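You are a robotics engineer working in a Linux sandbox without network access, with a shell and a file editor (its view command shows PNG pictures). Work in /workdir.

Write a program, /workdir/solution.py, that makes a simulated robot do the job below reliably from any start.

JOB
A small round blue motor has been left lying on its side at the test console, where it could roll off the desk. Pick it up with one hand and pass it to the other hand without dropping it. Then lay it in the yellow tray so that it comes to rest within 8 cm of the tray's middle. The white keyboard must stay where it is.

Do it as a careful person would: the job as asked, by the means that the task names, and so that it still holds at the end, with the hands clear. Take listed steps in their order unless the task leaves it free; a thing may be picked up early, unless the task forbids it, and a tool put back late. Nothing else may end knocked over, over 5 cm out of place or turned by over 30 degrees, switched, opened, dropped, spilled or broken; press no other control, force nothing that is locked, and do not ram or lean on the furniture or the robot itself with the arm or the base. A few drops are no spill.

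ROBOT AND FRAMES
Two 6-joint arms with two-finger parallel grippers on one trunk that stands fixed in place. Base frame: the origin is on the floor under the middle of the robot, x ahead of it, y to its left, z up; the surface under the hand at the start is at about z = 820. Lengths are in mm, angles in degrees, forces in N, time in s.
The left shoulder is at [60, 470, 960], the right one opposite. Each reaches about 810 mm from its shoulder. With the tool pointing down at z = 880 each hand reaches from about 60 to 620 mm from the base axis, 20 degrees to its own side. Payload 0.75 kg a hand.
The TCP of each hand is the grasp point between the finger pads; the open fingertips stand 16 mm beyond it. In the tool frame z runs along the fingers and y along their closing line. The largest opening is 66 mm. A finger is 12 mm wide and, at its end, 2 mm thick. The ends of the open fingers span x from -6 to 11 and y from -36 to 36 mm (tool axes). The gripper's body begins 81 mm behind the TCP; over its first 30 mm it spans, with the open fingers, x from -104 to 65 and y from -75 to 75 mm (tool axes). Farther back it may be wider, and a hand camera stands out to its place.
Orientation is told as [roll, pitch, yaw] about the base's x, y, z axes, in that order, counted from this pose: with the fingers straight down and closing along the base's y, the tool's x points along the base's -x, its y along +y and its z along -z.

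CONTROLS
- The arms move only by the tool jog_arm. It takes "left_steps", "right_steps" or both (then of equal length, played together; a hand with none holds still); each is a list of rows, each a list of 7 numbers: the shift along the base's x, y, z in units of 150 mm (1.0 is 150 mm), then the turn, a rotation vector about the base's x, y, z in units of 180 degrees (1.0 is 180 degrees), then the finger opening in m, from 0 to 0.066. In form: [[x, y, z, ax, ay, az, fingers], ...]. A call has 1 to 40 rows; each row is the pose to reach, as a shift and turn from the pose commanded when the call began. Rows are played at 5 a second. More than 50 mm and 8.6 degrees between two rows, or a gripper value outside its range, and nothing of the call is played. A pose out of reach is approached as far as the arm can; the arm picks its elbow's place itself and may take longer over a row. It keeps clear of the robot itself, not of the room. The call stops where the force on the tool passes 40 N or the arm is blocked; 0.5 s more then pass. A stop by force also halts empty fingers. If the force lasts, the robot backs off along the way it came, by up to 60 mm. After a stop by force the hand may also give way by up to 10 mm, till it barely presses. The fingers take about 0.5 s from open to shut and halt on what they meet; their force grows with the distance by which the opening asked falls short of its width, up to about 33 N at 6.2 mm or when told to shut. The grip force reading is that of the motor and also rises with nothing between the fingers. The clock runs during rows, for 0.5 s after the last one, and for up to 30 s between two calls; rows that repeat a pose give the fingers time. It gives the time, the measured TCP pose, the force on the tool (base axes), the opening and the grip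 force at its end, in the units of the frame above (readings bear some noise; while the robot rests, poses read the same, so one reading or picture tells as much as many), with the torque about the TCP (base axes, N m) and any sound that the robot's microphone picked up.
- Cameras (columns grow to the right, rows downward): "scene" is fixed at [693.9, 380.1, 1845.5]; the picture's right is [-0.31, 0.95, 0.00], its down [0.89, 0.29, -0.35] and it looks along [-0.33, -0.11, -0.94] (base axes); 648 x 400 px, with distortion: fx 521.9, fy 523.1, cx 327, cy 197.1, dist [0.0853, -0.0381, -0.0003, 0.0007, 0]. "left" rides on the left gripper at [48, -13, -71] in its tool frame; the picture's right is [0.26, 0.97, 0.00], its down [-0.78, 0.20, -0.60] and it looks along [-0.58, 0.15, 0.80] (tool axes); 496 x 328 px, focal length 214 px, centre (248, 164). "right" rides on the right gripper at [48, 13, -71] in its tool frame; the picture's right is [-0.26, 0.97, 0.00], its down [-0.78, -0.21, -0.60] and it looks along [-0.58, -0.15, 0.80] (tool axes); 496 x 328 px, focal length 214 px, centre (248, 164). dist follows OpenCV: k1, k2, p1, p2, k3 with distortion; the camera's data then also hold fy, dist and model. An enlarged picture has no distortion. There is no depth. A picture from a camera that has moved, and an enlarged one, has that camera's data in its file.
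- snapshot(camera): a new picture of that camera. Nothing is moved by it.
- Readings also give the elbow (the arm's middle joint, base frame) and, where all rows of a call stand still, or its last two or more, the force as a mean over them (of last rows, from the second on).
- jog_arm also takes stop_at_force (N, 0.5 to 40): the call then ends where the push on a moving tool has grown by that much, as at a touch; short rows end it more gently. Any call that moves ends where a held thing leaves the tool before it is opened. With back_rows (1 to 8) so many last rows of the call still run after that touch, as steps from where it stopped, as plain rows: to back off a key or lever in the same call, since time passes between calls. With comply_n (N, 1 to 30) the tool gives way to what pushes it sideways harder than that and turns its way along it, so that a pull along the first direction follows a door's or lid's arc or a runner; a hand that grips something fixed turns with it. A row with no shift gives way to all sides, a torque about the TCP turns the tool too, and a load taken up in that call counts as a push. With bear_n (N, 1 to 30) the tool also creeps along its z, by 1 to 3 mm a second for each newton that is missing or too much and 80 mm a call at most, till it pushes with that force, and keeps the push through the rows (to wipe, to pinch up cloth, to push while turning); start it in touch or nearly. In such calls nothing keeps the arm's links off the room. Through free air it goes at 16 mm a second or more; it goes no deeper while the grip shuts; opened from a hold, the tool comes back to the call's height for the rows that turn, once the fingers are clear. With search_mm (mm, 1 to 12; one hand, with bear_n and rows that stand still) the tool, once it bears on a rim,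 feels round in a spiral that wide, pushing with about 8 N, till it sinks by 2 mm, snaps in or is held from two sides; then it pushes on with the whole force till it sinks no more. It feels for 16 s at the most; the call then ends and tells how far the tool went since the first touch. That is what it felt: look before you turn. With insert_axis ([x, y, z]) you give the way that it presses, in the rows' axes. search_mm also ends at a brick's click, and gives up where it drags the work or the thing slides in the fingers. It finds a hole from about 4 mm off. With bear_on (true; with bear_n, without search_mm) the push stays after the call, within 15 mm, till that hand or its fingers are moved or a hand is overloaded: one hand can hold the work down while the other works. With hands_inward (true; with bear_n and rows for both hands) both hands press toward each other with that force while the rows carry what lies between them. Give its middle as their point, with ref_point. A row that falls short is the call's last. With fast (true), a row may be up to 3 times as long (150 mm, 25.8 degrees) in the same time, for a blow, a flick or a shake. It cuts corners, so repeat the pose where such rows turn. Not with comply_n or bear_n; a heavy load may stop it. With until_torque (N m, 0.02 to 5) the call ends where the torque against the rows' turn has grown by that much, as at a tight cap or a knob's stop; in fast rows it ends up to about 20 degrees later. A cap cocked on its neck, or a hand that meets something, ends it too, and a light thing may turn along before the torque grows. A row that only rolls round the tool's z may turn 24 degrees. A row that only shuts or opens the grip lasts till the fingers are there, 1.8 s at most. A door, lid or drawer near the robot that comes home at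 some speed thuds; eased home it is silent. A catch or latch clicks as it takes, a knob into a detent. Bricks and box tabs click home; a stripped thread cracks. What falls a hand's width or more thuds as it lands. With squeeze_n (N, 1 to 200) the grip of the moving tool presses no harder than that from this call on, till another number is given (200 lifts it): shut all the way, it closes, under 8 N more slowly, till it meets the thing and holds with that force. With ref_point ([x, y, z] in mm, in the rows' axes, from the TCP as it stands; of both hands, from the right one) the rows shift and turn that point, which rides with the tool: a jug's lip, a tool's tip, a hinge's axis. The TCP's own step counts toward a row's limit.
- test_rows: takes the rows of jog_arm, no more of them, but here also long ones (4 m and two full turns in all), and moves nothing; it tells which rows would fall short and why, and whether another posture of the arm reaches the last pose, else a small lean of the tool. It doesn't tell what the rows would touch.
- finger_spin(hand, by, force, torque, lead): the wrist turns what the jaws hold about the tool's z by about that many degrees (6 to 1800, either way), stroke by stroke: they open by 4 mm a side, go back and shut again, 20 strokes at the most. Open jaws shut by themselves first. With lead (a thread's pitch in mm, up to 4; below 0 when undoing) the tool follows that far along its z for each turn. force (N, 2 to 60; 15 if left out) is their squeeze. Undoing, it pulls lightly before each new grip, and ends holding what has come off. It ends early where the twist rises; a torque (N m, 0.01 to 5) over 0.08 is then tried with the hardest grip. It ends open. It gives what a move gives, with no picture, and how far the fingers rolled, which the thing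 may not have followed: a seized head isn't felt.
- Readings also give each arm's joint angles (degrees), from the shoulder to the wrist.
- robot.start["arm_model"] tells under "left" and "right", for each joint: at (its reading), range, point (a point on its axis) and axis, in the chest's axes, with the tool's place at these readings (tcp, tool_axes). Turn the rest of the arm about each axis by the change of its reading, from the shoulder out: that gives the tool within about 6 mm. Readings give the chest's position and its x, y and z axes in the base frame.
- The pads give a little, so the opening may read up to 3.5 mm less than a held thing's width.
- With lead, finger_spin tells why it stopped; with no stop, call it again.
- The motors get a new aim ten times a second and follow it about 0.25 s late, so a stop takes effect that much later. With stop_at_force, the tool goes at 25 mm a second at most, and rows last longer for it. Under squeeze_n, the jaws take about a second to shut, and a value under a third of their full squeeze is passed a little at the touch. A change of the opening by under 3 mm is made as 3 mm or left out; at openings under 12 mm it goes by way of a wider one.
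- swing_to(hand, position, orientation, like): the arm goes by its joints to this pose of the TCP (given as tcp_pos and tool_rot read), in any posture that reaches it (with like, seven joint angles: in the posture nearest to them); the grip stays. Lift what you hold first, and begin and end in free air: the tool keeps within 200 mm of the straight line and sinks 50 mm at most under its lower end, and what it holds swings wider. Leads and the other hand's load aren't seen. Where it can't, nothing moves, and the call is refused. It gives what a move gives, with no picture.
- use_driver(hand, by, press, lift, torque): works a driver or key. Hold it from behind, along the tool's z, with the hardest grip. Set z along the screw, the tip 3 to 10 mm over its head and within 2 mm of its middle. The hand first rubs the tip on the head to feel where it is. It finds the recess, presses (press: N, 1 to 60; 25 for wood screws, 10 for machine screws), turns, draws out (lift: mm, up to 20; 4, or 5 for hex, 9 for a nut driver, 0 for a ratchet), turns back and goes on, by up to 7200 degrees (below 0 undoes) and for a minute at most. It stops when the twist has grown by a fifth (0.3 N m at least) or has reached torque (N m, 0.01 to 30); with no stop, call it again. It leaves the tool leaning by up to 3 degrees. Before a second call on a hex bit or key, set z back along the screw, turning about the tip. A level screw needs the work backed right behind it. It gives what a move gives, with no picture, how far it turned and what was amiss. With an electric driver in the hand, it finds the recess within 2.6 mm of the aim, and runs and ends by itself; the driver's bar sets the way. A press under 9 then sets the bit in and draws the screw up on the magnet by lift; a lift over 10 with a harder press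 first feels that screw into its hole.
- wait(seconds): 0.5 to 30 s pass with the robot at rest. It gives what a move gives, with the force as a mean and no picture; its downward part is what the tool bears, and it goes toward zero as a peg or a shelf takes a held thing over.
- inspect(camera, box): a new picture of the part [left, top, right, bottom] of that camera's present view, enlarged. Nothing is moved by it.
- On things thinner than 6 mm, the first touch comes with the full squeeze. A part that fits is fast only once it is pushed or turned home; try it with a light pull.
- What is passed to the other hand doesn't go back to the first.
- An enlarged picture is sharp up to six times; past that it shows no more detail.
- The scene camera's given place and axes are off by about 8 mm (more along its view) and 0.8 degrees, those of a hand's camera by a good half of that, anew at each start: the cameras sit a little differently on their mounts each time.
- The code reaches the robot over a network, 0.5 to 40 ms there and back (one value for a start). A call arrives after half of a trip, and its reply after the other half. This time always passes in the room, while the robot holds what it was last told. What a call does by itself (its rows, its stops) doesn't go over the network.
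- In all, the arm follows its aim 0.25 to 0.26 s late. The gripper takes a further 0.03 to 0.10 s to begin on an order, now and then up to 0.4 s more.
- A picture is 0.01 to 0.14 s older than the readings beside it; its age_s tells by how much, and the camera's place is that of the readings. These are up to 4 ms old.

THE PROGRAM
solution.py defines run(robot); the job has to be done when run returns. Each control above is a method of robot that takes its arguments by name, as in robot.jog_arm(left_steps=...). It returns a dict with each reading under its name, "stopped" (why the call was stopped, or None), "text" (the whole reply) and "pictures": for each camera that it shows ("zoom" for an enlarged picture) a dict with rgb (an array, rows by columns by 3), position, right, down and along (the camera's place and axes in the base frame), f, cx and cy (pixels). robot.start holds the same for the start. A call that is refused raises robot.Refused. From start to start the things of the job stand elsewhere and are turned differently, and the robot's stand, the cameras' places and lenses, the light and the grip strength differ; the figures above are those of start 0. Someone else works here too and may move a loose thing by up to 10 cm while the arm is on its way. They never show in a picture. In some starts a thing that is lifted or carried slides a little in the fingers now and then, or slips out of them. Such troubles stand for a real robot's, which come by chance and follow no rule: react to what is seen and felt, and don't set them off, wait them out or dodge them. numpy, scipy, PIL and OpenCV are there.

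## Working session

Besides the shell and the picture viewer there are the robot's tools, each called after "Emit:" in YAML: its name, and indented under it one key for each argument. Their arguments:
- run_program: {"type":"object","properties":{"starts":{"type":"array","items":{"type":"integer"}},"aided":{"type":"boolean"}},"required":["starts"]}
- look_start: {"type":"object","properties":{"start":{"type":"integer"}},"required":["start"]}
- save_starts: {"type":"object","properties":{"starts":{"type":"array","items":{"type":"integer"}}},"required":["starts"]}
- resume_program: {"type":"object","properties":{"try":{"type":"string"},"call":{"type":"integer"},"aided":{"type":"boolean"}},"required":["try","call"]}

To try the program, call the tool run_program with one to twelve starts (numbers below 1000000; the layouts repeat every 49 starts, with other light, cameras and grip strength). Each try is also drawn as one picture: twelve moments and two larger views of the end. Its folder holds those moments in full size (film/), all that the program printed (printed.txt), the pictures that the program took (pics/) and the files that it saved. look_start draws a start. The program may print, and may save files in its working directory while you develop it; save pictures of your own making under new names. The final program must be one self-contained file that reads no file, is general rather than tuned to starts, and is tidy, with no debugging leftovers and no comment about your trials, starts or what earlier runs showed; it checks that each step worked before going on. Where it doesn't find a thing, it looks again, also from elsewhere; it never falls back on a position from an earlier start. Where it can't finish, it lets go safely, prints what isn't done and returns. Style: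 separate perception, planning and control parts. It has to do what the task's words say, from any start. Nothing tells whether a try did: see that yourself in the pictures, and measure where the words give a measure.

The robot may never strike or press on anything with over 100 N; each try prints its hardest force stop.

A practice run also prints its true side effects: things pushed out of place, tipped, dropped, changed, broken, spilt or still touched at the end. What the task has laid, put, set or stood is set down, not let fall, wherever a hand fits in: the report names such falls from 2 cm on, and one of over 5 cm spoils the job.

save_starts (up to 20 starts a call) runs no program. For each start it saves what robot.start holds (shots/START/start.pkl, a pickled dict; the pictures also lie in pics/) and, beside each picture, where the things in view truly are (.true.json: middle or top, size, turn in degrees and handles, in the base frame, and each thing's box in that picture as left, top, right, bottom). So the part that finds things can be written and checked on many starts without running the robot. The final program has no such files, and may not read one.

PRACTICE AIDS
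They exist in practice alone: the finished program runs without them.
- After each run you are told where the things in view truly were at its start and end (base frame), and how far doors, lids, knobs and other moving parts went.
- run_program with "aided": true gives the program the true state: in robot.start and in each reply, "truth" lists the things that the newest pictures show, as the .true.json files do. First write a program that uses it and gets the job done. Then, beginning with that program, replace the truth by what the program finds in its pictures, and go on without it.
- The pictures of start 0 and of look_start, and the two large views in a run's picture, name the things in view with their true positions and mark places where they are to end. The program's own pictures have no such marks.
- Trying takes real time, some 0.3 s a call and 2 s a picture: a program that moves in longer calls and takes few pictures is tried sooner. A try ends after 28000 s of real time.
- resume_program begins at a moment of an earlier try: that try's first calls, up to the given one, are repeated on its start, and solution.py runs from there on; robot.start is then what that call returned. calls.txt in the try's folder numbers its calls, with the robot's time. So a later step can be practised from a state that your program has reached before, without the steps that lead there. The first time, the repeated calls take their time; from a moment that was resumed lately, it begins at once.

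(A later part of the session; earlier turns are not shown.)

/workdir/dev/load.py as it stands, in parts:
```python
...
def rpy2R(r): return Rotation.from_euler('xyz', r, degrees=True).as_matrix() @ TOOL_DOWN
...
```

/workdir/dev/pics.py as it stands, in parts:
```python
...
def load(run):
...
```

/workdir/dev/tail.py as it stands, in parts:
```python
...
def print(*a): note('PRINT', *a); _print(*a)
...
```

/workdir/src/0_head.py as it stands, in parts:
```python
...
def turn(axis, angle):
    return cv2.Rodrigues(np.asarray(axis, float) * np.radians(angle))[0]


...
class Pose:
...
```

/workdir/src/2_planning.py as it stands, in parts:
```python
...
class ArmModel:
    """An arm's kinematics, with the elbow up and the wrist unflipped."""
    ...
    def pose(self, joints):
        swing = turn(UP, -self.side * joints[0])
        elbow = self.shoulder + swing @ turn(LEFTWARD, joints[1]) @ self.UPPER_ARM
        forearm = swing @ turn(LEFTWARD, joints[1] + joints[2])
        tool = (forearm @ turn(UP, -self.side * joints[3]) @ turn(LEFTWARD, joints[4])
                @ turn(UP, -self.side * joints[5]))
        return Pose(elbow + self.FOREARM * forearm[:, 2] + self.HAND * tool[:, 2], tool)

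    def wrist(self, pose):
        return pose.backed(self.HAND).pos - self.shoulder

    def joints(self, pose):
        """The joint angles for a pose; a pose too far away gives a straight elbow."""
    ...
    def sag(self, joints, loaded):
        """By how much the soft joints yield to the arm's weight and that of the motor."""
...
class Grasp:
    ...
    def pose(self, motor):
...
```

```bash
cd /workdir; cat src/1_perception.py; cat dev/tail.py dev/sub.py dev/load.py
```

```text
# ======================================================================================
# Perception
# ======================================================================================

class View:
    """A picture without distortion, with the pinhole camera that took it."""

    def __init__(self, picture, shift=None):
        """A hand's camera comes with the shift to its true place; the fixed camera has none."""
        self.height_doubt, self.tilt_doubt = (3.0, 1.0) if shift is None else (25.0, 6.0)
        self.focal = np.array([picture["f"], picture.get("fy", picture["f"])])
        self.middle = np.array([picture["cx"], picture["cy"]]) - 0.5
        self.pose = Pose(np.asarray(picture["position"]) + (0.0 if shift is None else shift),
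                         np.column_stack([picture["right"], picture["down"], picture["along"]]))
        rgb = np.ascontiguousarray(picture["rgb"], np.uint8)
        if "dist" in picture:
            lens = np.eye(3)
            lens[[0, 1], [0, 1]], lens[:2, 2] = self.focal, self.middle
            rgb = cv2.undistort(rgb, lens, np.asarray(picture["dist"], float))
        self.rgb = cv2.GaussianBlur(rgb.astype(np.float32), (0, 0), 0.7)
        self.size = np.array(rgb.shape[1::-1])

    def project(self, points):
        local = self.pose.to_local(points)
        return local[..., :2] / np.maximum(local[..., 2:], 1.0) * self.focal + self.middle

    def ray(self, pixel):
        """The way to a pixel, scaled to a depth of one."""
        return self.pose.rot @ np.append((pixel - self.middle) / self.focal, 1.0)

    def at_height(self, pixel, height):
        ray = self.ray(pixel)
        return self.pose.pos + ray * (height - self.pose.pos[2]) / min(ray[2], -1e-3)

    def slid_to(self, point, height):
        """The point at a height that looks the same as another."""
        return self.at_height(self.project(point), height)

    def mm_per_pixel(self, point):
        return max(self.pose.to_local(point)[2], 1.0) / self.focal[0]

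    def window(self, centre, radius):
        """The part of the picture round a ball, as inspect() takes it; None if out of view."""
        pixel = self.project(centre)
        if np.any(pixel < 0) or np.any(pixel > self.size):
            return None
        half = self.size / 2 * np.clip(2 * radius / self.mm_per_pixel(centre) / self.size[1], 1 / 6, 1)
        pixel = np.clip(pixel, half, self.size - half)
        return [int(round(value)) for value in (*(pixel - half), *(pixel + half))]


def sample(image, pixels):
    return map_coordinates(image, [pixels[..., 1], pixels[..., 0]], order=1, mode="nearest")


def not_black(rgb):
    """Low on black plastic, higher on anything bright or coloured."""
    return np.sqrt(3 * rgb.max(axis=2) - 2 * rgb.min(axis=2))


def motor_blue(rgb):
    red, green, blue = np.moveaxis(rgb, 2, 0)
    return (blue > 1.55 * red + 7) & (blue > 1.25 * green + 3) & (green - red < 0.5 * (blue - red))


def tray_yellow(rgb):
    red, green, blue = np.moveaxis(rgb, 2, 0)
    return (green > 2.0 * blue + 14) & (green > 0.56 * red) & (green < 1.1 * red)


def keyboard_white(rgb):
    low = rgb.min(axis=2)
    return (low > 0.45 * np.percentile(low, 98)) & (low > 0.7 * rgb.max(axis=2))


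def blobs(mask, gap, least):
    """The largest patches of a mask, each as a mask; parts up to a gap apart count as one."""
    mask = cv2.medianBlur(mask.astype(np.uint8), 3)
    joined = cv2.dilate(mask, np.ones((gap, gap), np.uint8))
    labels = cv2.connectedComponents(joined)[1] * mask
    areas = np.bincount(labels.ravel())[1:]
    patches = [labels == index + 1 for index in np.argsort(-areas)[:6] if areas[index] >= least]
    return [patch for patch in patches if len(rim_of(patch)[0]) > 15]


def middle_of(blob):
    return np.argwhere(blob).mean(axis=0)[::-1]


def rim_of(blob, count=160):
    """Pixels on a patch's outline, without those where the picture ends, and their spacing."""
    rim = np.vstack(cv2.findContours(blob.astype(np.uint8), cv2.RETR_EXTERNAL, cv2.CHAIN_APPROX_NONE)[0])[:, 0]
    rim = rim[np.all((rim > 1) & (rim < np.array(blob.shape[::-1]) - 2), axis=1)]
    stride = max(1, len(rim) // count)
    return rim[::stride].astype(float), 1.1 * stride


def outside(polygons, pixels):
    """How far the outer side of each pixel lies outside the nearest polygon; negative within."""
    misses = np.array([[0.5 - cv2.pointPolygonTest(polygon, pixel, True) for pixel in pixels.tolist()]
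                       for polygon in map(np.float32, polygons)])
    return misses[np.abs(misses).argmin(axis=0), np.arange(len(pixels))]


def fit_outline(outlines, blob, spread, pixel_size, noise, widths=(12, 4, 1.5)):
    """Find the parameters, near zero within their spread, whose outlines run along a patch's rim.

    Rim pixels that miss by more than a width (times the noise) count for little, least of all
    inside, where something may hide the thing. Gives the parameters and a score from 0 to 1 for
    how much of the first outline the patch confirms.
    """
    def residuals(change, width):
        miss = outside(outlines(change), rim) * pixel_size / width
        loss = np.where(miss > 0, np.log1p(miss ** 2), miss ** 2 / (1 + miss ** 2))
        return np.concatenate([np.sign(miss) * np.sqrt(loss), 3 * change / spread * noise / width])

    rim, spacing = rim_of(blob)
    change = np.zeros(len(spread))
    for width in widths:
        change = minimise(partial(residuals, width=width * noise), change, 0.02, 15)[0]
    polygons = outlines(change)
    matched = np.sum(np.abs(outside(polygons, rim)) * pixel_size < 2 * noise) * spacing
    corners = np.round(np.clip(polygons[0], -5e3, 5e3)).astype(np.int32)
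    shape = cv2.fillPoly(np.zeros(blob.shape, np.uint8), [corners], 1)
    return change, min(matched / max(cv2.arcLength(corners, True), 1), 1) * shape[blob].mean()


def motor_arcs(view, motor):
    """The near and the far half of a ring round the motor, between the edges that a camera sees."""
    towards = across(view.pose.pos - motor.centre, motor.axis)
    front = unit(towards)
    edge = np.arccos(min(MOTOR_RADIUS / np.linalg.norm(towards), 0.99))
    return [MOTOR_RADIUS * (np.outer(np.cos(angles), front) + np.outer(np.sin(angles), np.cross(motor.axis, front)))
            for angles in (np.linspace(-edge, edge, 15), np.linspace(-edge, edge - 2 * np.pi, 21))]


def motor_outlines(view, motor):
    """The outlines of the blue can and of its face by the shaft, as its side may mirror something pale."""
    near, far = motor_arcs(view, motor)
    rear, front = motor.centre - CAN_HALF * motor.axis, motor.centre + CAN_HALF * motor.axis
    if (view.pose.pos - front) @ motor.axis < 0:
        return [view.project(np.vstack([rear + near, front + near[::-1]]))]
    return [view.project(np.vstack([end + near, front + far[::-1]])) for end in (rear, front)]


def box_outlines(view, box):
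    """The outlines of a box and of its top alone, as its sides may lie in deep shade."""
    top = np.array([[-0.5, -0.5, 1], [0.5, -0.5, 1], [0.5, 0.5, 1], [-0.5, 0.5, 1]]) * box.size
    corners = view.project(box.pose.to_base(np.vstack([top, top * [0.96, 0.96, 0]])))
    return [cv2.convexHull(np.float32(corners))[:, 0], corners[:4]]


def fit_motor(view, blob, guess, yaw_doubt, tilt_doubt, widths=(12, 4, 1.5)):
    """The motor whose outline fits a blue patch, and how well (0 to 1)."""
    side = unit(np.cross(UP, guess.axis))
    over = np.cross(guess.axis, side)

    def motor(change):
        return replace(guess, centre=guess.centre + change[:3],
                       axis=unit(guess.axis + np.radians(change[3]) * side + np.radians(change[4]) * over))

    pixel_size = view.mm_per_pixel(guess.centre)
    noise = max(0.4, 0.7 * pixel_size, pixel_size * view.focal[0] / 1200)
    spread = np.array([40, 40, view.height_doubt, yaw_doubt, tilt_doubt])
    change, score = fit_outline(lambda change: motor_outlines(view, motor(change)), blob, spread, pixel_size,
                                noise, widths)
    return motor(change), score


def cap_shows(view, motor):
    """How much blacker the picture is where the cap should be than beyond the can's other end."""
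    band = motor.centre + motor_arcs(view, motor)[0][3:-3]
    reach = (CAN_HALF + CAP_END) / 2 * motor.axis
    level = not_black(view.rgb)
    return np.median(sample(level, view.project(band + reach))) - np.median(sample(level, view.project(band - reach)))


def over_desk(point):
    return 250 < point[0] < 950 and -600 < point[1] < 800


def find_lying_motor(view):
    """The motor where it lies on the desk or on something flat, or None."""
    best, best_score = None, 0.3
    for blob in blobs(motor_blue(view.rgb), 5, 30):
        centre = view.at_height(middle_of(blob), DESK_Z + 35)
        area = blob.sum() * view.mm_per_pixel(centre) ** 2
        if not (over_desk(centre) and 500 < area < 9000):
            continue
        for yaw in (0, 60, 120):
            motor, score = fit_motor(view, blob, Motor(centre, heading(yaw)), 60, view.tilt_doubt)
            if score > best_score and DESK_Z - 20 < motor.centre[2] < DESK_Z + 90:
                best, best_score = (blob, motor), score
    if best is None:
        return None
    blob, motor = best
    both_ways = [fit_motor(view, blob, replace(motor, axis=way * motor.axis), 60, view.tilt_doubt)[0]
                 for way in (1, -1)]
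    return max(both_ways, key=lambda motor: cap_shows(view, motor))


def find_motor_near(view, guess, leeway, tilt_doubt):
    """The motor close to where it is expected, or None."""
    expected = view.project(guess.centre)
    for blob in blobs(motor_blue(view.rgb), 9, 200):
        pixel_size = view.mm_per_pixel(guess.centre)
        if np.linalg.norm(middle_of(blob) - expected) * pixel_size > leeway + CAN_HALF:
            continue
        centred = replace(guess, centre=view.pose.pos + view.ray(middle_of(blob)) * pixel_size * view.focal[0])
        trials = ((guess, (4, 1.5)), (guess, (30, 12, 4, 1.5)), (centred, (12, 4, 1.5)))
        motor, score = max((fit_motor(view, blob, start, 3 * tilt_doubt, tilt_doubt, widths)
                            for start, widths in trials), key=lambda fit: fit[1])
        if score > 0.3 and np.linalg.norm(motor.centre - guess.centre) < leeway:
            return motor
    return None


def fit_box(view, blob, guess):
    """The box whose outline fits a patch, and how well (0 to 1)."""
    def box(change):
        return replace(guess, pose=Pose(guess.pose.pos + change[:3], turn(change[3:], 1) @ guess.pose.rot))

    pixel_size = view.mm_per_pixel(guess.pose.pos)
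    spread = np.array([80, 80, view.height_doubt, view.tilt_doubt, view.tilt_doubt, 60])
    change, score = fit_outline(lambda change: box_outlines(view, box(change)), blob, spread, pixel_size,
                                max(1.0, 0.8 * pixel_size))
    return box(change), score


def find_box(view, mask, size):
    """The box of this size that stands on the desk within a colour mask, set level; or None."""
    best, best_score = None, 0.35
    for blob in blobs(mask, 5, 300):
        centre = view.at_height(middle_of(blob), DESK_Z + size[2] / 2) * [1, 1, 0] + DESK_Z * UP
        covered = blob.sum() * view.mm_per_pixel(centre) ** 2 / (size[0] * size[1])
        if not (over_desk(centre) and 0.2 < covered < 2.0):
            continue
        for yaw in (0, 45, 90, 135):
            box, score = fit_box(view, blob, Box(Pose(centre, turn(UP, yaw)), size))
            if score > best_score:
                best, best_score = box, score
    if best is None:
        return None
    top = view.slid_to(best.pose.to_base(size[2] * UP), DESK_Z + size[2])
    return Box(Pose(top - size[2] * UP, turn(UP, yaw_of(best.pose.rot[:, 0]))), size)


def find_tray(view):
    return find_box(view, tray_yellow(view.rgb), TRAY_SIZE)


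def find_keyboard(view):
    return find_box(view, keyboard_white(view.rgb), KEYBOARD_SIZE)


def finger_edges(opening):
    """Points on the fingers' outline near the tips (tool frame), with the way along and into it."""
    rows = []
    for side in (-1, 1):
        front = np.array([8.4, side * (opening / 2 + 2.5), FINGERTIP])
        rear = np.array([-0.9, side * opening / 2, FINGERTIP])
        front_way, rear_way = np.array([0.21, side * 0.42, -1]), np.array([-0.36, side * 0.1, -1])
        for back in np.linspace(2, 36, 14):
            rows.append([front + back * front_way, front_way, [-1, 0, 0]])
            rows.append([rear + back * rear_way, rear_way, [0, side, 0]])
        rows += [[rear + [forward, 0, 0], [1, 0, 0], [0, side, 0]] for forward in np.linspace(1.4, 7.9, 8)]
    return np.moveaxis(np.array(rows, float), 1, 0)


def camera_shift(shots):
    """How far a hand's camera truly sits from its given place (tool axes), and how sure that is.

    Each shot is a view, the tool's pose and the opening; the black fingers serve as the target.
    """
    def contrast(shot, shifts, gap):
        view, tool, opening = shot
        points, along, inward = finger_edges(opening)
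        pixels = view.project(tool.to_base(points))
        normals = (view.project(tool.to_base(points + 0.1 * along)) - pixels)[:, ::-1] * [1, -1]
        inner = np.sum((view.project(tool.to_base(points + 0.1 * inward)) - pixels) * normals, axis=1)
        normals *= (-gap * np.sign(inner) / np.linalg.norm(normals, axis=1))[:, None]
        pixels = view.project(tool.to_base(points - shifts[:, None]))
        level = not_black(view.rgb)
        return np.tanh((sample(level, pixels + normals) - sample(level, pixels - normals)) / 3).mean(axis=1)

    best = np.zeros(3)
    for span, step, gap in ((18, 2, 3), (2.5, 0.5, 1.5), (0.5, 0.25, 1.5)):
        shifts = best + np.array(list(itertools.product(np.arange(-span, span + step / 2, step), repeat=3)))
        scores = np.mean([contrast(shot, shifts, gap) for shot in shots], axis=0)
        best = shifts[scores.argmax()]
    return best, scores.max()




# ---------------- development logging ----------------
import pickle, time, traceback
LOG = []
def _f(v): return np.array2string(np.asarray(v, float), precision=1, suppress_small=True, separator=',').replace(' ', '')
def note(*a):
    LOG.append(('note', ' '.join(map(str, a)))); _out.write(' '.join(map(str, a)) + '\n'); _out.flush()
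class _Spy:
    def __init__(s, r): s.r = r; s.start = r.start; s.Refused = r.Refused; s.n = 0; s.k = 0; s.truth = r.start.get('truth')
    def __getattr__(s, name):
        def call(**kw):
            s.n += 1; rep = getattr(s.r, name)(**kw)
            if rep.get('truth'): s.truth = rep['truth']
            d = {k: v for k, v in rep.items() if k != 'pictures'}
            pics = {k: {**p, 'rgb': cv2.imencode('.png', np.ascontiguousarray(p['rgb']))[1]} for k, p in (rep.get('pictures') or {}).items()}
            LOG.append((name, kw, d, pics))
            if name == 'jog_arm':
                h = 'left' if 'left_steps' in kw else 'right'
                note(f"  #{s.n} t{rep['time']} {h[0]} n{len(kw[h+'_steps'])} {_f(rep[h+'_tcp_pos'])} {_f(rep[h+'_tool_rot'])} F{_f(rep[h+'_ft_force'])} w{rep[h+'_gripper_width']} g{rep[h+'_grasp_force']} el{rep[h+'_joint angles'][3]}", rep['stopped'] or '')
                if rep['stopped']: print('STOP', s.n, h, rep['stopped'][:18], rep['stopped'][30:70])
            elif pics:
                tr = {t['name']: t for t in rep.get('truth') or []}
                note(f"  #{s.n} pic {name[0]} {kw['camera']}", *(f"{k[:5]} {_f(tr[k]['centre'])} y{tr[k].get('yaw')} t{tr[k].get('tilt')}" for k in ('small motor', 'hold tray') if k in tr))
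            return rep
        return call
def _show(v):
    if isinstance(v, Motor): return f"M({_f(v.centre)} yaw{yaw_of(v.axis):.1f} tilt{np.degrees(np.arcsin(v.axis[2])):.1f})"
    if isinstance(v, Box): return f"B({_f(v.pose.pos)} yaw{yaw_of(v.pose.rot[:,0]):.1f} up{_f(v.pose.rot[:2,2]*57.3)})"
    if isinstance(v, Desk): return 'D' + _show(v.tray)
    if isinstance(v, Pose): return f"P({_f(v.pos)} z{_f(v.rot[:,2]*10)})"
    if isinstance(v, Grasp): return f"G(e{v.end} a{v.lean:.0f} s{v.spin:.0f} d{v.depth:.1f} w{v.opening:.0f} sp{v.spot})"
    if isinstance(v, Arm): return v.name
    if isinstance(v, View): return 'view'
    if isinstance(v, tuple): return '(' + ' '.join(map(_show, v)) + ')'
    if isinstance(v, np.ndarray): return _f(v)
    return f'{v:.2f}' if isinstance(v, float) else str(v)
def _wrap(fn, name, before=False):
    def w(*a, **k):
        if before: note(name, *(_show(x) for x in a if not isinstance(x, Job)))
        r = fn(*a, **k)
        if not before: note(' ', name, '->', _show(r)); LOG.append(('result', name, _show(r)))
        return r
    return w
for _n in ('find_motor_near', 'find_lying_motor', 'find_tray', 'find_keyboard', 'camera_shift', 'plan_pick', 'plan_taker_grasp', 'plan_pass', 'plan_take', 'plan_lay'):
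    globals()[_n] = _wrap(globals()[_n], _n)
for _n in ('pick_up', 'pass_over', 'lay_down', 'survey', 'clear_hands', 'close_in'): setattr(Job, _n, _wrap(getattr(Job, _n), _n.upper(), True))
for _n in ('travel', 'touch_down', 'grasp', 'release'): setattr(Arm, _n, _wrap(getattr(Arm, _n), ' ' + _n, True))
_near = find_motor_near
def find_motor_near(view, guess, leeway, tilt):
    r = _near(view, guess, leeway, tilt)
    LOG.append(('result', 'near', dict(n=sum(e[0] not in ('note', 'result') for e in LOG), cam=view.pose.pos, guess=(guess.centre, guess.axis), leeway=leeway, tilt=tilt, got=r and (r.centre, r.axis))))
    return r
_carried, _line, _follow = Arm.carried, Job.line_up_with_tray, Arm.follow
def _c(a): r = _carried(a); note('  held', _show(a.held), 'drift', _f(a.drift)); return r
def _l(j, a): _line(j, a); note('  lined', _show(j.desk.shifted(a.drift)), 'drift', _f(a.drift))
def _fo(a, way, speed):
    r = _follow(a, way, speed); g = a.model.pose(way[-1])
    note('     err', _f(a.pose.pos - g.pos), 'dq', np.round(a.joints - way[-1], 2), 'bias', np.round(a.friction.bias[1:3], 2), 'band', np.round(a.friction.band[1:3], 2), 'v', speed); return r
Arm.carried, Job.line_up_with_tray, Arm.follow = _c, _l, _fo
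_run, _print = run, print
def print(*a): note('PRINT', *a); _print(*a)
def run(robot):
    global _out
    _out = open('notes.txt', 'w')
    try: _run(_Spy(robot))
    except Exception: print(traceback.format_exc()[-900:])
    finally: pickle.dump(LOG, open('log.pkl', 'wb'))
def sub(path, old, new, cnt=1):
    s=open(path).read(); assert s.count(old)>=1,(path,old); open(path,'w').write(s.replace(old,new) if cnt==0 else s.replace(old,new,cnt))
def between(path, start, end, new):
    s=open(path).read(); a=s.index(start); b=s.index(end,a+1) if end else len(s); open(path,'w').write(s[:a]+new+s[b:])
H,PE,PL,CO,JO=['/workdir/src/'+n for n in('0_head.py','1_perception.py','2_planning.py','3_control.py','4_job.py')]
import glob,pickle,json,time,sys
for f in sorted(glob.glob('/workdir/src/[0-4]_*.py')): exec(compile(open(f).read(),f,'exec'))
np.set_printoptions(precision=1,suppress=True,linewidth=190)
def rpy2R(r): return Rotation.from_euler('xyz', r, degrees=True).as_matrix() @ TOOL_DOWN
def shot(s):
    return pickle.load(open(f'/workdir/shots/{s}/start.pkl','rb')),{x['name']:x for x in json.load(open(f'/workdir/shots/{s}/pics/000_scene.true.json'))['things']}
def yawof(v): return np.degrees(np.arctan2(v[1],v[0]))
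def draw(view,polys,scale=1,g=0.7):
    im=cv2.resize((255*(view.rgb/255.)**g).astype(np.uint8),None,fx=scale,fy=scale)
    for p in polys: cv2.polylines(im,[np.round(((np.clip(p,-3e3,3e3)+.5)*scale-.5)*16).astype(np.int32)],True,(0,255,0),1,cv2.LINE_AA,4)
    return im
def sheet(ims,cols,path='/workdir/dev/m.png'):
    h=max(i.shape[0] for i in ims); w=max(i.shape[1] for i in ims); M=np.zeros((h*((len(ims)+cols-1)//cols),w*cols,3),np.uint8)
    for k,i in enumerate(ims): M[h*(k//cols):h*(k//cols)+i.shape[0],w*(k%cols):w*(k%cols)+i.shape[1]]=i
    cv2.imwrite(path,M[...,::-1])
```

```bash
cd /workdir; cat > dev/stops.py <<'E'
import sys,pickle,glob,re
import numpy as np
np.set_printoptions(precision=1,suppress=True,linewidth=190)
for d in sorted(glob.glob('runs/01[1-5]_*')):
    try: L=pickle.load(open(d+'/log.pkl','rb'))
    except Exception as e: print(d,'nolog'); continue
    n=0
    for e in L:
        if e[0] in('note','result'): continue
        n+=1
        if e[0]=='jog_arm' and e[2].get('stopped'):
            print(d[5:],n,len(list(e[1].values())[0]),e[2]['stopped'][:420])
E
python3 dev/stops.py | cut -c1-480 | head -70
```

```text
012_start10 18 23 stopped in row 3 (left hand): the force on the tool passed its limit at 40 N (the readings are from after the stop); the commanded pose is now the measured one
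012_start2 73 9 stopped in row 6 (right hand): the force on the tool passed its limit at 40 N (the readings are from after the stop); the commanded pose is now the measured one
012_start2 74 11 stopped in row 6 (right hand): the force on the tool passed its limit at 40 N (the readings are from after the stop); the commanded pose is now the measured one
012_start2 101 9 stopped in row 6 (right hand): the force on the tool passed its limit at 40 N (the readings are from after the stop); the commanded pose is now the measured one
012_start2 102 12 stopped in row 6 (right hand): the force on the tool passed its limit at 40 N (the readings are from after the stop); the commanded pose is now the measured one
012_start2 131 9 stopped in row 6 (right hand): the force on the tool passed its limit at 40 N (the readings are from after the stop); the commanded pose is now the measured one
012_start2 132 12 stopped in row 7 (right hand): the force on the tool passed its limit at 40 N (the readings are from after the stop); the commanded pose is now the measured one
012_start2 140 6 stopped in row 4 (right hand): the force on the tool passed its limit at 40 N (the readings are from after the stop); the commanded pose is now the measured one
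012_start2 165 9 stopped in row 4 (right hand): the force on the tool passed its limit at 40 N (the readings are from after the stop); the commanded pose is now the measured one
012_start2 166 13 stopped in row 5 (right hand): the force on the tool passed its limit at 40 N (the readings are from after the stop); the commanded pose is now the measured one
012_start2 178 10 stopped in row 5 (right hand): the force on the tool passed its limit at 40 N (the readings are from after the stop); the commanded pose is now the measured one
012_start5 39 20 stopped in row 5 (right hand): the force on the tool passed its limit at 40 N (the readings are from after the stop); the commanded pose is now the measured one
012_start5 40 34 stopped in row 10 (right hand): the force on the tool passed its limit at 40 N (the readings are from after the stop); the commanded pose is now the measured one
runs/013_start10 nolog
runs/013_start37 nolog
014_start2 44 6 stopped in row 5 (right hand): the force on the tool passed its limit at 40 N (the readings are from after the stop); the commanded pose is now the measured one
014_start2 45 6 stopped in row 6 (right hand): the force on the tool passed its limit at 40 N (the readings are from after the stop); the commanded pose is now the measured one
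014_start25 15 22 stopped in row 11 (left hand): the force on the tool passed its limit at 40 N (the readings are from after the stop); the commanded pose is now the measured one
014_start25 37 14 stopped in row 9 (right hand): the force on the tool passed its limit at 40 N (the readings are from after the stop); the commanded pose is now the measured one
014_start25 38 28 stopped in row 5 (right hand): the force on the tool passed its limit at 40 N (the readings are from after the stop); the commanded pose is now the measured one
014_start25 48 18 stopped in row 11 (right hand): the force on the tool passed its limit at 40 N (the readings are from after the stop); the commanded pose is now the measured one
014_start25 61 18 stopped in row 13 (right hand): the force on the tool passed its limit at 40 N (the readings are from after the stop); the commanded pose is now the measured one
014_start25 64 7 stopped in row 7 (right hand): the force on the tool passed its limit at 40 N (the readings are from after the stop); the commanded pose is now the measured one
014_start25 65 24 stopped in row 13 (right hand): the force on the tool passed its limit at 40 N (the readings are from after the stop); the commanded pose is now the measured one
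014_start25 66 33 stopped in row 13 (right hand): the force on the tool passed its limit at 40 N (the readings are from after the stop); the commanded pose is now the measured one
014_start25 67 33 stopped in row 17 (right hand): the force on the tool passed its limit at 40 N (the readings are from after the stop); the commanded pose is now the measured one
014_start25 69 24 stopped in row 10 (right hand): the force on the tool passed its limit at 40 N (the readings are from after the stop); the commanded pose is now the measured one
014_start25 70 24 stopped in row 1 (right hand): the force on the tool passed its limit at 40 N (the readings are from after the stop); the commanded pose is now the measured one
014_start25 71 33 stopped in row 18 (right hand): the force on the tool passed its limit at 40 N (the readings are from after the stop); the commanded pose is now the measured one
014_start25 72 38 stopped in row 14 (right hand): the force on the tool passed its limit at 40 N (the readings are from after the stop); the commanded pose is now the measured one
014_start25 74 24 stopped in row 14 (right hand): the force on the tool passed its limit at 40 N (the readings are from after the stop); the commanded pose is now the measured one
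014_start25 75 24 stopped in row 12 (right hand): the force on the tool passed its limit at 40 N (the readings are from after the stop); the commanded pose is now the measured one
014_start25 76 33 stopped in row 9 (right hand): the force on the tool passed its limit at 40 N (the readings are from after the stop); the commanded pose is now the measured one
014_start25 77 33 stopped in row 23 (right hand): the force on the tool passed its limit at 40 N (the readings are from after the stop); the commanded pose is now the measured one
014_start25 79 24 stopped in row 13 (right hand): the force on the tool passed its limit at 40 N (the readings are from after the stop); the commanded pose is now the measured one
014_start25 80 24 stopped in row 9 (right hand): the force on the tool passed its limit at 40 N (the readings are from after the stop); the commanded pose is now the measured one
014_start25 81 38 stopped in row 17 (right hand): the force on the tool passed its limit at 40 N (the readings are from after the stop); the commanded pose is now the measured one
014_start25 82 38 stopped in row 21 (right hand): the force on the tool passed its limit at 40 N (the readings are from after the stop); the commanded pose is now the measured one
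014_start25 84 24 stopped in row 10 (right hand): the force on the tool passed its limit at 40 N (the readings are from after the stop); the commanded pose is now the measured one
014_start25 85 24 stopped in row 12 (right hand): the force on the tool passed its limit at 40 N (the readings are from after the stop); the commanded pose is now the measured one
014_start25 86 38 stopped in row 15 (right hand): the force on the tool passed its limit at 40 N (the readings are from after the stop); the commanded pose is now the measured one
014_start25 87 38 stopped in row 1 (right hand): the force on the tool passed its limit at 40 N (the readings are from after the stop); the commanded pose is now the measured one
014_start3 37 16 stopped in row 16 (right hand): the force on the tool passed its limit at 40 N (the readings are from after the stop); the commanded pose is now the measured one
014_start3 38 14 stopped in row 8 (right hand): the force on the tool passed its limit at 40 N (the readings are from after the stop); the commanded pose is now the measured one
014_start3 39 19 stopped in row 11 (right hand): the force on the tool passed its limit at 40 N (the readings are from after the stop); the commanded pose is now the measured one
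014_start3 40 6 stopped in row 6 (right hand): the force on the tool passed its limit at 40 N (the readings are from after the stop); the commanded pose is now the measured one
014_start3 42 11 stopped in row 5 (right hand): the force on the tool passed its limit at 40 N (the readings are from after the stop); the commanded pose is now the measured one
014_start3 56 6 stopped in row 6 (right hand): the force on the tool passed its limit at 40 N (the readings are from after the stop); the commanded pose is now the measured one
014_start35 13 14 stopped in row 6 (left hand): the force on the tool passed its limit at 40 N (the readings are from after the stop); the commanded pose is now the measured one
014_start35 14 14 stopped in row 12 (left hand): the force on the tool passed its limit at 40 N (the readings are from after the stop); the commanded pose is now the measured one
014_start7 17 22 stopped in row 5 (left hand): the force on the tool passed its limit at 40 N (the readings are from after the stop); the commanded pose is now the measured one
014_start7 18 40 stopped in row 39 (left hand): the force on the tool passed its limit at 40 N (the readings are from after the stop); the commanded pose is now the measured one
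014_start7 19 40 stopped in row 29 (left hand): the force on the tool passed its limit at 40 N (the readings are from after the stop); the commanded pose is now the measured one
014_start7 20 40 stopped in row 5 (left hand): the force on the tool passed its limit at 40 N (the readings are from after the stop); the commanded pose is now the measured one
014_start7 22 34 stopped in row 14 (left hand): the force on the tool passed its limit at 40 N (the readings are from after the stop); the commanded pose is now the measured one
014_start7 43 36 stopped in row 10 (left hand): the force on the tool passed its limit at 40 N (the readings are from after the stop); the commanded pose is now the measured one
014_start7 48 18 stopped in row 15 (right hand): the force on the tool passed its limit at 40 N (the readings are from after the stop); the commanded pose is now the measured one
014_start7 49 6 stopped in row 6 (right hand): the force on the tool passed its limit at 40 N (the readings are from after the stop); the commanded pose is now the measured one
014_start7 50 15 stopped in row 5 (right hand): the force on the tool passed its limit at 40 N (the readings are from after the stop); the commanded pose is now the measured one
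014_start7 51 21 stopped in row 4 (right hand): the force on the tool passed its limit at 40 N (the readings are from after the stop); the commanded pose is now the measured one
014_start7 53 16 stopped in row 7 (right hand): the force on the tool passed its limit at 40 N (the readings are from after the stop); the commanded pose is now the measured one
014_start7 54 16 stopped in row 6 (right hand): the force on the tool passed its limit at 40 N (the readings are from after the stop); the commanded pose is now the measured one
014_start7 55 34 stopped in row 12 (right hand): the force on the tool passed its limit at 40 N (the readings are from after the stop); the commanded pose is now the measured one
014_start7 56 34 stopped in row 6 (right hand): the force on the tool passed its limit at 40 N (the readings are from after the stop); the commanded pose is now the measured one
014_start7 58 22 stopped in row 3 (right hand): the force on the tool passed its limit at 40 N (the readings are from after the stop); the commanded pose is now the measured one
runs/015_start7 nolog
```

```bash
cd /workdir; cat dev/torq.py; cat dev/exp2.py; python3 - <<'E'
import pickle
L=pickle.load(open('runs/014_start7/log.pkl','rb'))
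n=0
for e in L:
    if e[0] in('note','result'): continue
    n+=1
    if n in(16,17,18): print(n,e[2]['text'][:1500]); print(e[2].keys())
E
```

```text
import sys; A=sys.argv[1:]; sys.argv=sys.argv[:1]
exec(open('/workdir/dev/lag.py').read())
def jac(M,q):
    p=M.pose(q); return np.array([np.append((M.pose(q+d).pos-p.pos)/1000/np.radians(.01),turn_between(p.rot,M.pose(q+d).rot)/.01) for d in .01*np.eye(6)])
def scatter(x,y,c,title):
    im=np.full((260,320,3),255,np.uint8); sx=140/np.abs(x).max(); sy=110/np.abs(y).max()
    cv2.line(im,(160,0),(160,260),(200,200,200)); cv2.line(im,(0,135),(320,135),(200,200,200))
    for a,b,l in zip(x,y,c): cv2.circle(im,(int(160+a*sx),int(135-b*sy)),2,(255,0,0) if l else (0,0,255),-1)
    cv2.putText(im,title,(2,12),0,.42,(0,0,0)); cv2.putText(im,'x%.2f y%.2f'%(np.abs(x).max(),np.abs(y).max()),(2,255),0,.42,(0,0,0)); return im
ims=[]
for k in range(len(A)//3):
    run,h,last=A[3*k:3*k+3]
    C=load(run); M=ArmModel([60,470 if h=='left' else -470,960]); S=[e for e in series(run,h) if e['n']<=int(last)]
    T=np.array([jac(M,e['q'])@np.append(e['F'],C[e['n']]['rep'][h+'_torque']) for e in S]); O=np.array([e['q']-e['path'][-1]-e['sag'] for e in S]); ld=np.array([e['load'] for e in S])
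    for j in range(6):
        a,b=np.polyfit(T[:,j],O[:,j],1); ims.append(scatter(T[:,j],O[:,j],ld,f'{h} j{j} a{a:.3f} b{b:.2f} rms {np.std(O[:,j]-a*T[:,j]):.2f}'))
if ims: sheet(ims,6)

def run(robot):
    job = Job(robot); rig = job.rig; arm = job.arms[0]; m = arm.model
    out = open('notes.txt', 'w')
    job.clear_hands(); job.pick_up(job.survey())
    def tau():
        q = arm.joints; p = m.pose(q); F = np.array(arm.reading('ft_force')); res = []
        for j in (1, 2):
            d = np.zeros(6); d[j] = 0.01
            res.append(F @ (m.wrist(m.pose(q + d)) - m.wrist(p)) / 1000 / np.radians(0.01))
        s = np.sin(np.radians(q[2] - 11.2) / 2); k = (s * s + 0.035) / (s * s)
        n = np.array([-0.5, 1]) / np.hypot(0.5, 1); res = np.array(res)
        return res + (k - 1) * n * (n @ res)
    def show(tag):
        out.write(f"{tag} cmd {arm.command[1]:.2f} {arm.command[2]:.2f} q {arm.joints[1]:.2f} {arm.joints[2]:.2f} F{np.linalg.norm(arm.reading('ft_force')):.0f} tau {tau()[0]:.1f} {tau()[1]:.1f} {'STOP' if rig.readings['stopped'] else ''}\n"); out.flush()
    def step(ds, de, tag, rows=1):
        d = np.array([0, ds, de, 0, 0, 0])
        arm.play([arm.command + d * (k + 1) / rows for k in range(rows)])
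        stopped = rig.readings['stopped']
        show(tag)
        if stopped: arm.play([arm.command_for(arm.joints, 0)]); show(' resync')
    show('start')
    for _ in range(2): step(-1.5, -1, 'up', 2)
    step(1.2, 0, 'relax')
    for _ in range(8): step(0, 0, 'still')
    for _ in range(3): step(0, 0, 'still5', 5)
    for _ in range(6): step(0, 0.3, 'e+')
    for _ in range(8): step(0.3, 0.3, 's+e+')
    for _ in range(4): step(0.3, 0, 's+')
    for _ in range(4): step(-0.3, 0, 's-')
    for _ in range(6): step(0, -0.3, 'e-')
    for _ in range(8): step(-0.3, -0.3, 's-e-')
    for _ in range(4): step(-0.3, 0, 's-')
    for _ in range(6): step(-0.3, 0.3, 's-e+')
16 taken
dict_keys(['stopped', 'text', 'taken', 'truth'])
17 time: 31.5
left_tcp_pos: [661.9, 276.8, 927.1]
left_tool_rot: [-14.2, 28.3, 79.4]
left_ft_force: [-17.2, 1.6, -4.3]
left_torque: [-0.12, -0.22, 0.11]
left_gripper_width: 43.2
left_grasp_force: 31.7
left_joint angles: [9.3, 54.3, 0.0, 33.6, 28.4, 78.2, 89.8]
left_elbow: [334.9, 424.9, 1087.0]
right_tcp_pos: [329.9, -128.4, 1038.6]
right_tool_rot: [-0.6, 0.6, -0.1]
right_ft_force: [2.6, 2.4, 1.1]
right_torque: [-0.18, 0.1, -0.06]
right_gripper_width: 65.9
right_grasp_force: 0.0
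right_joint angles: [51.6, 15.7, 0.0, 73.2, 0.1, 92.0, 51.7]
right_elbow: [146.1, -361.0, 1233.1]
left joints allow a turn about the tool's z of: [260.0, -80.0]
chest position: [0.2, -0.1, 960.2]
chest axes: [[1.0, 0.0, -0.0001], [0.0, 1.0, 0.0], [0.0001, 0.0, 1.0]]
stops so far: 1, the hardest at 40 N
stopped in row 5 (left hand): the force on the tool passed its limit at 40 N (the readings are from after the stop); the commanded pose is now the measured one
dict_keys(['stopped', 'text', 'time', 'left_tcp_pos', 'left_tool_rot', 'left_ft_force', 'left_torque', 'left_gripper_width', 'left_grasp_force', 'left_joint angles', 'left_elbow', 'right_tcp_pos', 'right_tool_rot', 'right_ft_force', 'right_torque', 'right_gripper_width', 'right_grasp_force', 'right_joint angles', 'right_elbow', "left joints allow a turn about the tool's z of", 'chest position', 'chest axes', 'stops so far', 'stopped in row 5 (left hand)', 'truth'])
18 time: 39.7
left_tcp_pos: [642.7, 167.3, 940.1]
left_tool_rot: [-37.1, 27.5, 43.5]
left_ft_force: [-0.9, 0.6, -0.1]
left_torque: [-0.18, -0.2, 0.22]
left_gripper_width: 43.2
left_grasp_force: 32.6
left_joint angles: [16.6, 54.0, 0.0, 37.3, 41.6, 69.3, 60.9]
left_elbow: [326.1, 391.1, 1087.9]
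right_tcp_pos: [329.9, -128.5, 1038.5]
right_tool_rot: [-0.6, 0.6, -0.1]
right_ft_force: [0.9, 2.0, 1.2]
right_torque: [-0.09, 0.03, -0.03]
right_gripper_width: 65.9
right_grasp_force: 0.1
right_joint angles: [51.6, 15.7, 0.0, 73.3, 0.1, 92.0, 51.7]
right_elbow: [146.1, -361.0, 1233.1]
left joints allow a turn about the tool's z of: [230.0, -110.0]
chest position: [0.2, -0.1, 960.2]
chest axes: [[1.0, 0.0, -0.0001], [0.0, 1.0, 0.0], [0.0001, 0.0, 1.0]]
stops so far: 2, the hardest at 40 N
stopped in row 39 (left hand): the force on the tool passed its limit at 40 N (the readings are from after the stop); the commanded pose is now the measured one
dict_keys(['stopped', 'text', 'time', 'left_tcp_pos', 'left_tool_rot', 'left_ft_force', 'left_torque', 'left_gripper_width', 'left_grasp_force', 'left_joint angles', 'left_elbow', 'right_tcp_pos', 'right_tool_rot', 'right_ft_force', 'right_torque', 'right_gripper_width', 'right_grasp_force', 'right_joint angles', 'right_elbow', "left joints allow a turn about the tool's z of", 'chest position', 'chest axes', 'stops so far', 'stopped in row 39 (left hand)', 'truth'])
```

```bash
cd /workdir; cat > dev/orig.py <<'E'
import sys; A=sys.argv[1:]
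exec(open('/workdir/dev/load.py').read())
def calls(run):
    L=pickle.load(open(f'/workdir/runs/{run}/log.pkl','rb')); return [None]+[e for e in L if e[0] not in('note','result')]
def tau(m,q,F):
    p=m.pose(q); res=[]
    for j in (1,2):
        d=np.zeros(6); d[j]=.01
        res.append(F@(m.wrist(m.pose(q+d))-m.wrist(p))/1000/np.radians(.01))
    s=np.sin(np.radians(q[2]-11.2)/2); k=(s*s+.035)/(s*s); n=np.array([-.5,1])/np.hypot(.5,1); res=np.array(res)
    return res+(k-1)*n*(n@res)
if __name__=='__main__':
  run,h=A[:2]; lo,hi=map(int,A[2:4])
  C=calls(run); m=ArmModel([60,470 if h=='left' else -470,960])
  st=pickle.load(open(f"/workdir/shots/{run.split('start')[1]}/start.pkl",'rb'))
  P=lambda r: Pose(np.array(r[h+'_tcp_pos']),rpy2R(r[h+'_tool_rot']))
  q=m.joints(P(st)); cmd=m.pose(q-m.sag(q,False))
  for n,e in enumerate(C):
    if not e or e[0]!='jog_arm' or h+'_steps' not in e[1]: continue
    r=np.array(e[1][h+'_steps'][-1]); rep=e[2]
    cmd=Pose(cmd.pos+150*r[:3],turn(r[3:6],180)@cmd.rot)
    q=m.joints(P(rep)); load=rep[h+'_gripper_width']<47
    if rep['stopped']: cmd=P(rep)
    t=tau(m,q,np.array(rep[h+'_ft_force'])); o=q-m.joints(cmd)
    if lo<=n<=hi: print(n,'STOP' if rep['stopped'] else '    ','L' if load else ' ','q',q[1:3],'q-cmd',np.round(o[1:3],2),'sag',np.round(m.sag(q,load)[1:3],2),'tau',t,'resid',np.round((o-m.sag(q,False))[1:3]+t*[.3,.2],2),'dz',np.round(P(rep).pos[2]-cmd.pos[2],1))
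E
python3 dev/orig.py 014_start7 left 0 47; python3 dev/orig.py 014_start3 right 20 60;  python3 dev/orig.py 012_start10 left 10 34
```

```text
3        q [48.3 36.5] q-cmd [1.3 1. ] sag [1.8 0.3] tau [ 0.7 -0.5] resid [-0.2  0.6] dz -19.0
5        q [50.9 42.5] q-cmd [1.2 1.6] sag [1.8 0.3] tau [-0.4  2. ] resid [-0.7  1.7] dz -21.4
7        q [50.9 42.3] q-cmd [1.2 1.5] sag [1.8 0.3] tau [ 0.4 -1.2] resid [-0.4  0.9] dz -21.0
8        q [56.6 39.8] q-cmd [1.6 1.3] sag [1.8 0.3] tau [ 1.6 -1.7] resid [0.3 0.7] dz -24.7
9        q [56.5 39.9] q-cmd [1.7 1.4] sag [1.8 0.3] tau [ 1.1 -0.4] resid [0.2 0.9] dz -26.5
10        q [56.1 39.9] q-cmd [1.5 1.4] sag [1.8 0.3] tau [0.6 1.6] resid [-0.2  1.4] dz -24.0
12        q [56.1 40. ] q-cmd [1.4 1.5] sag [1.8 0.3] tau [0.8 1.6] resid [-0.2  1.5] dz -23.8
13      L q [56.1 39.9] q-cmd [1.4 1.4] sag [2.1 0.5] tau [-1.   0.5] resid [-0.7  1.2] dz -23.7
14      L q [55.9 40.3] q-cmd [1.3 1.8] sag [2.1 0.5] tau [ 0.3 -3.2] resid [-0.5  0.9] dz -23.8
15      L q [54.3 31.8] q-cmd [1.8 1.6] sag [2.1 0.5] tau [3.  1.1] resid [0.9 1.5] dz -29.5
17 STOP L q [54.4 33.5] q-cmd [0. 0.] sag [2.1 0.5] tau [-0.3  1.9] resid [-1.9  0.1] dz 0.0
18 STOP L q [53.8 37.7] q-cmd [0. 0.] sag [2.1 0.5] tau [-0.1  0.1] resid [-1.8 -0.3] dz 0.0
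19 STOP L q [53.7 38.8] q-cmd [0. 0.] sag [2.1 0.5] tau [0.3 0.6] resid [-1.7 -0.2] dz 0.0
20 STOP L q [53.7 40.5] q-cmd [0. 0.] sag [2.1 0.5] tau [ 2.5 -0.3] resid [-1.1 -0.4] dz 0.0
22 STOP L q [53.6 39.9] q-cmd [0. 0.] sag [2.1 0.5] tau [1.  1.2] resid [-1.5 -0.1] dz 0.0
23      L q [53.3 46.5] q-cmd [ 2.9 -0.2] sag [2.1 0.5] tau [7.9 0.1] resid [ 3.4 -0.5] dz -31.9
40      L q [52.3 46.7] q-cmd [ 1.8 -0.1] sag [2.1 0.5] tau [4.8 3.5] resid [1.4 0.3] dz -21.3
41        q [52.3 46.5] q-cmd [ 1.8 -0.2] sag [1.8 0.3] tau [4.1 2.2] resid [ 1.2 -0.1] dz -19.4
42        q [52.3 46.2] q-cmd [ 1.9 -0.6] sag [1.8 0.3] tau [3.  1.7] resid [ 0.9 -0.6] dz -18.0
43 STOP   q [50.8 46.9] q-cmd [0. 0.] sag [1.8 0.3] tau [-1.1  1.2] resid [-2.1 -0.1] dz 0.0
44        q [38.3 59.3] q-cmd [ 0.9 -0.9] sag [1.6 0.3] tau [ 2.4 -1.1] resid [-0.  -1.4] dz -3.2
45        q [39.1 60.8] q-cmd [ 0.5 -0.3] sag [1.6 0.3] tau [0.1 2.1] resid [-1.2 -0.2] dz -2.2
46        q [-14.6 103.6] q-cmd [ 0.4 -2.9] sag [0.7 0.3] tau [-0.5  0.9] resid [-0.5 -3.1] dz 13.5
22        q [58.2 37.6] q-cmd [ 2.1 -0.9] sag [1.9 0.4] tau [-1.8  1.7] resid [-0.3 -0.9] dz -22.5
23        q [58.1 38.7] q-cmd [ 2.1 -0.7] sag [1.9 0.4] tau [ 0.7 -1.5] resid [ 0.5 -1.4] dz -23.5
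25        q [59.6 36.8] q-cmd [ 2.5 -0.4] sag [1.9 0.4] tau [ 2.  -0.1] resid [ 1.2 -0.8] dz -30.0
26        q [59.1 37.2] q-cmd [2.1 0. ] sag [1.9 0.4] tau [ 2.3 -1. ] resid [ 0.9 -0.5] dz -27.9
28        q [59.1 37.3] q-cmd [2.  0.2] sag [1.9 0.4] tau [ 2.6 -0.8] resid [ 0.9 -0.4] dz -28.1
29      L q [59.1 37.3] q-cmd [2.  0.1] sag [2.2 0.6] tau [ 1.6 -1.3] resid [ 0.7 -0.5] dz -28.2
30      L q [59.1 37.3] q-cmd [2.  0.1] sag [2.2 0.6] tau [ 2.  -1.2] resid [ 0.8 -0.5] dz -28.3
37 STOP L q [59.1 31.5] q-cmd [0. 0.] sag [2.2 0.6] tau [-0.6  0.1] resid [-2.  -0.4] dz 0.0
38 STOP L q [59.2 31. ] q-cmd [0. 0.] sag [2.2 0.6] tau [ 1.  -0.5] resid [-1.6 -0.5] dz 0.0
39 STOP L q [58.9 32.1] q-cmd [0. 0.] sag [2.2 0.6] tau [ 1.  -0.8] resid [-1.6 -0.5] dz 0.0
40 STOP L q [58.9 29.7] q-cmd [0. 0.] sag [2.2 0.6] tau [ 1.8 -0.6] resid [-1.3 -0.5] dz 0.0
42 STOP L q [58.5 27.9] q-cmd [0. 0.] sag [2.2 0.6] tau [0.7 1.8] resid [-1.7 -0. ] dz 0.0
43      L q [58.1 32.6] q-cmd [1.1 0.5] sag [2.2 0.6] tau [ 4.3 -0.1] resid [0.5 0.1] dz -17.4
44      L q [58.6 32.1] q-cmd [0.3 0.1] sag [2.2 0.6] tau [0.7 3.5] resid [-1.4  0.4] dz -4.9
45      L q [59.3 32.5] q-cmd [0.1 0.8] sag [2.2 0.6] tau [0.4 2.9] resid [-1.6  0.9] dz -6.8
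49      L q [60.4 31.7] q-cmd [-0.1  0.3] sag [2.2 0.6] tau [-0.2  3.5] resid [-2.   0.6] dz -1.0
50      L q [60.7 31.9] q-cmd [0.2 0.5] sag [2.2 0.6] tau [1.8 0.8] resid [-1.2  0.2] dz -5.7
54      L q [60.7 32.5] q-cmd [1. 1.] sag [2.2 0.5] tau [ 5.2 -1. ] resid [0.7 0.5] dz -19.1
55      L q [60.6 32.3] q-cmd [1.  0.9] sag [2.2 0.5] tau [ 6.1 -0.5] resid [1.  0.4] dz -18.5
56 STOP L q [60.6 32.7] q-cmd [0. 0.] sag [2.2 0.5] tau [0.2 3.6] resid [-1.8  0.3] dz 0.0
57      L q [60.6 30.2] q-cmd [ 1.3 -1.1] sag [2.2 0.6] tau [ 3.7 -0.6] resid [ 0.5 -1.6] dz -9.2
10        q [51.1 49.7] q-cmd [1.5 1.7] sag [1.8 0.3] tau [1.4 0.8] resid [0.2 1.5] dz -24.9
11        q [51.  49.8] q-cmd [1.4 1.9] sag [1.8 0.3] tau [1.2 1.5] resid [-0.   1.9] dz -24.7
13        q [51.1 49.6] q-cmd [1.5 1.7] sag [1.8 0.3] tau [1.1 1.6] resid [0.  1.7] dz -24.4
14      L q [51.  49.7] q-cmd [1.4 1.7] sag [2.1 0.4] tau [-0.5  0.4] resid [-0.5  1.5] dz -24.2
15      L q [50.9 49.8] q-cmd [1.4 1.9] sag [2.  0.4] tau [-0.2  0.5] resid [-0.5  1.7] dz -24.2
16      L q [48.5 43.5] q-cmd [2.6 1.1] sag [2.  0.4] tau [4.7 0. ] resid [2.2 0.8] dz -32.7
18 STOP L q [47.8 44.5] q-cmd [0. 0.] sag [2.  0.5] tau [0.4 1.3] resid [-1.6 -0.1] dz 0.0
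19      L q [51.7 50.7] q-cmd [ 0.5 -0.3] sag [2.1 0.5] tau [ 0.  -1.2] resid [-1.3 -0.9] dz -2.2
20      L q [51.9 50.5] q-cmd [ 2.4 -0.7] sag [2.1 0.5] tau [3.5 3. ] resid [ 1.6 -0.4] dz -21.1
21      L q [50.  51.1] q-cmd [ 2.1 -0.6] sag [2.1 0.5] tau [3.7 0.3] resid [ 1.5 -0.9] dz -19.3
```

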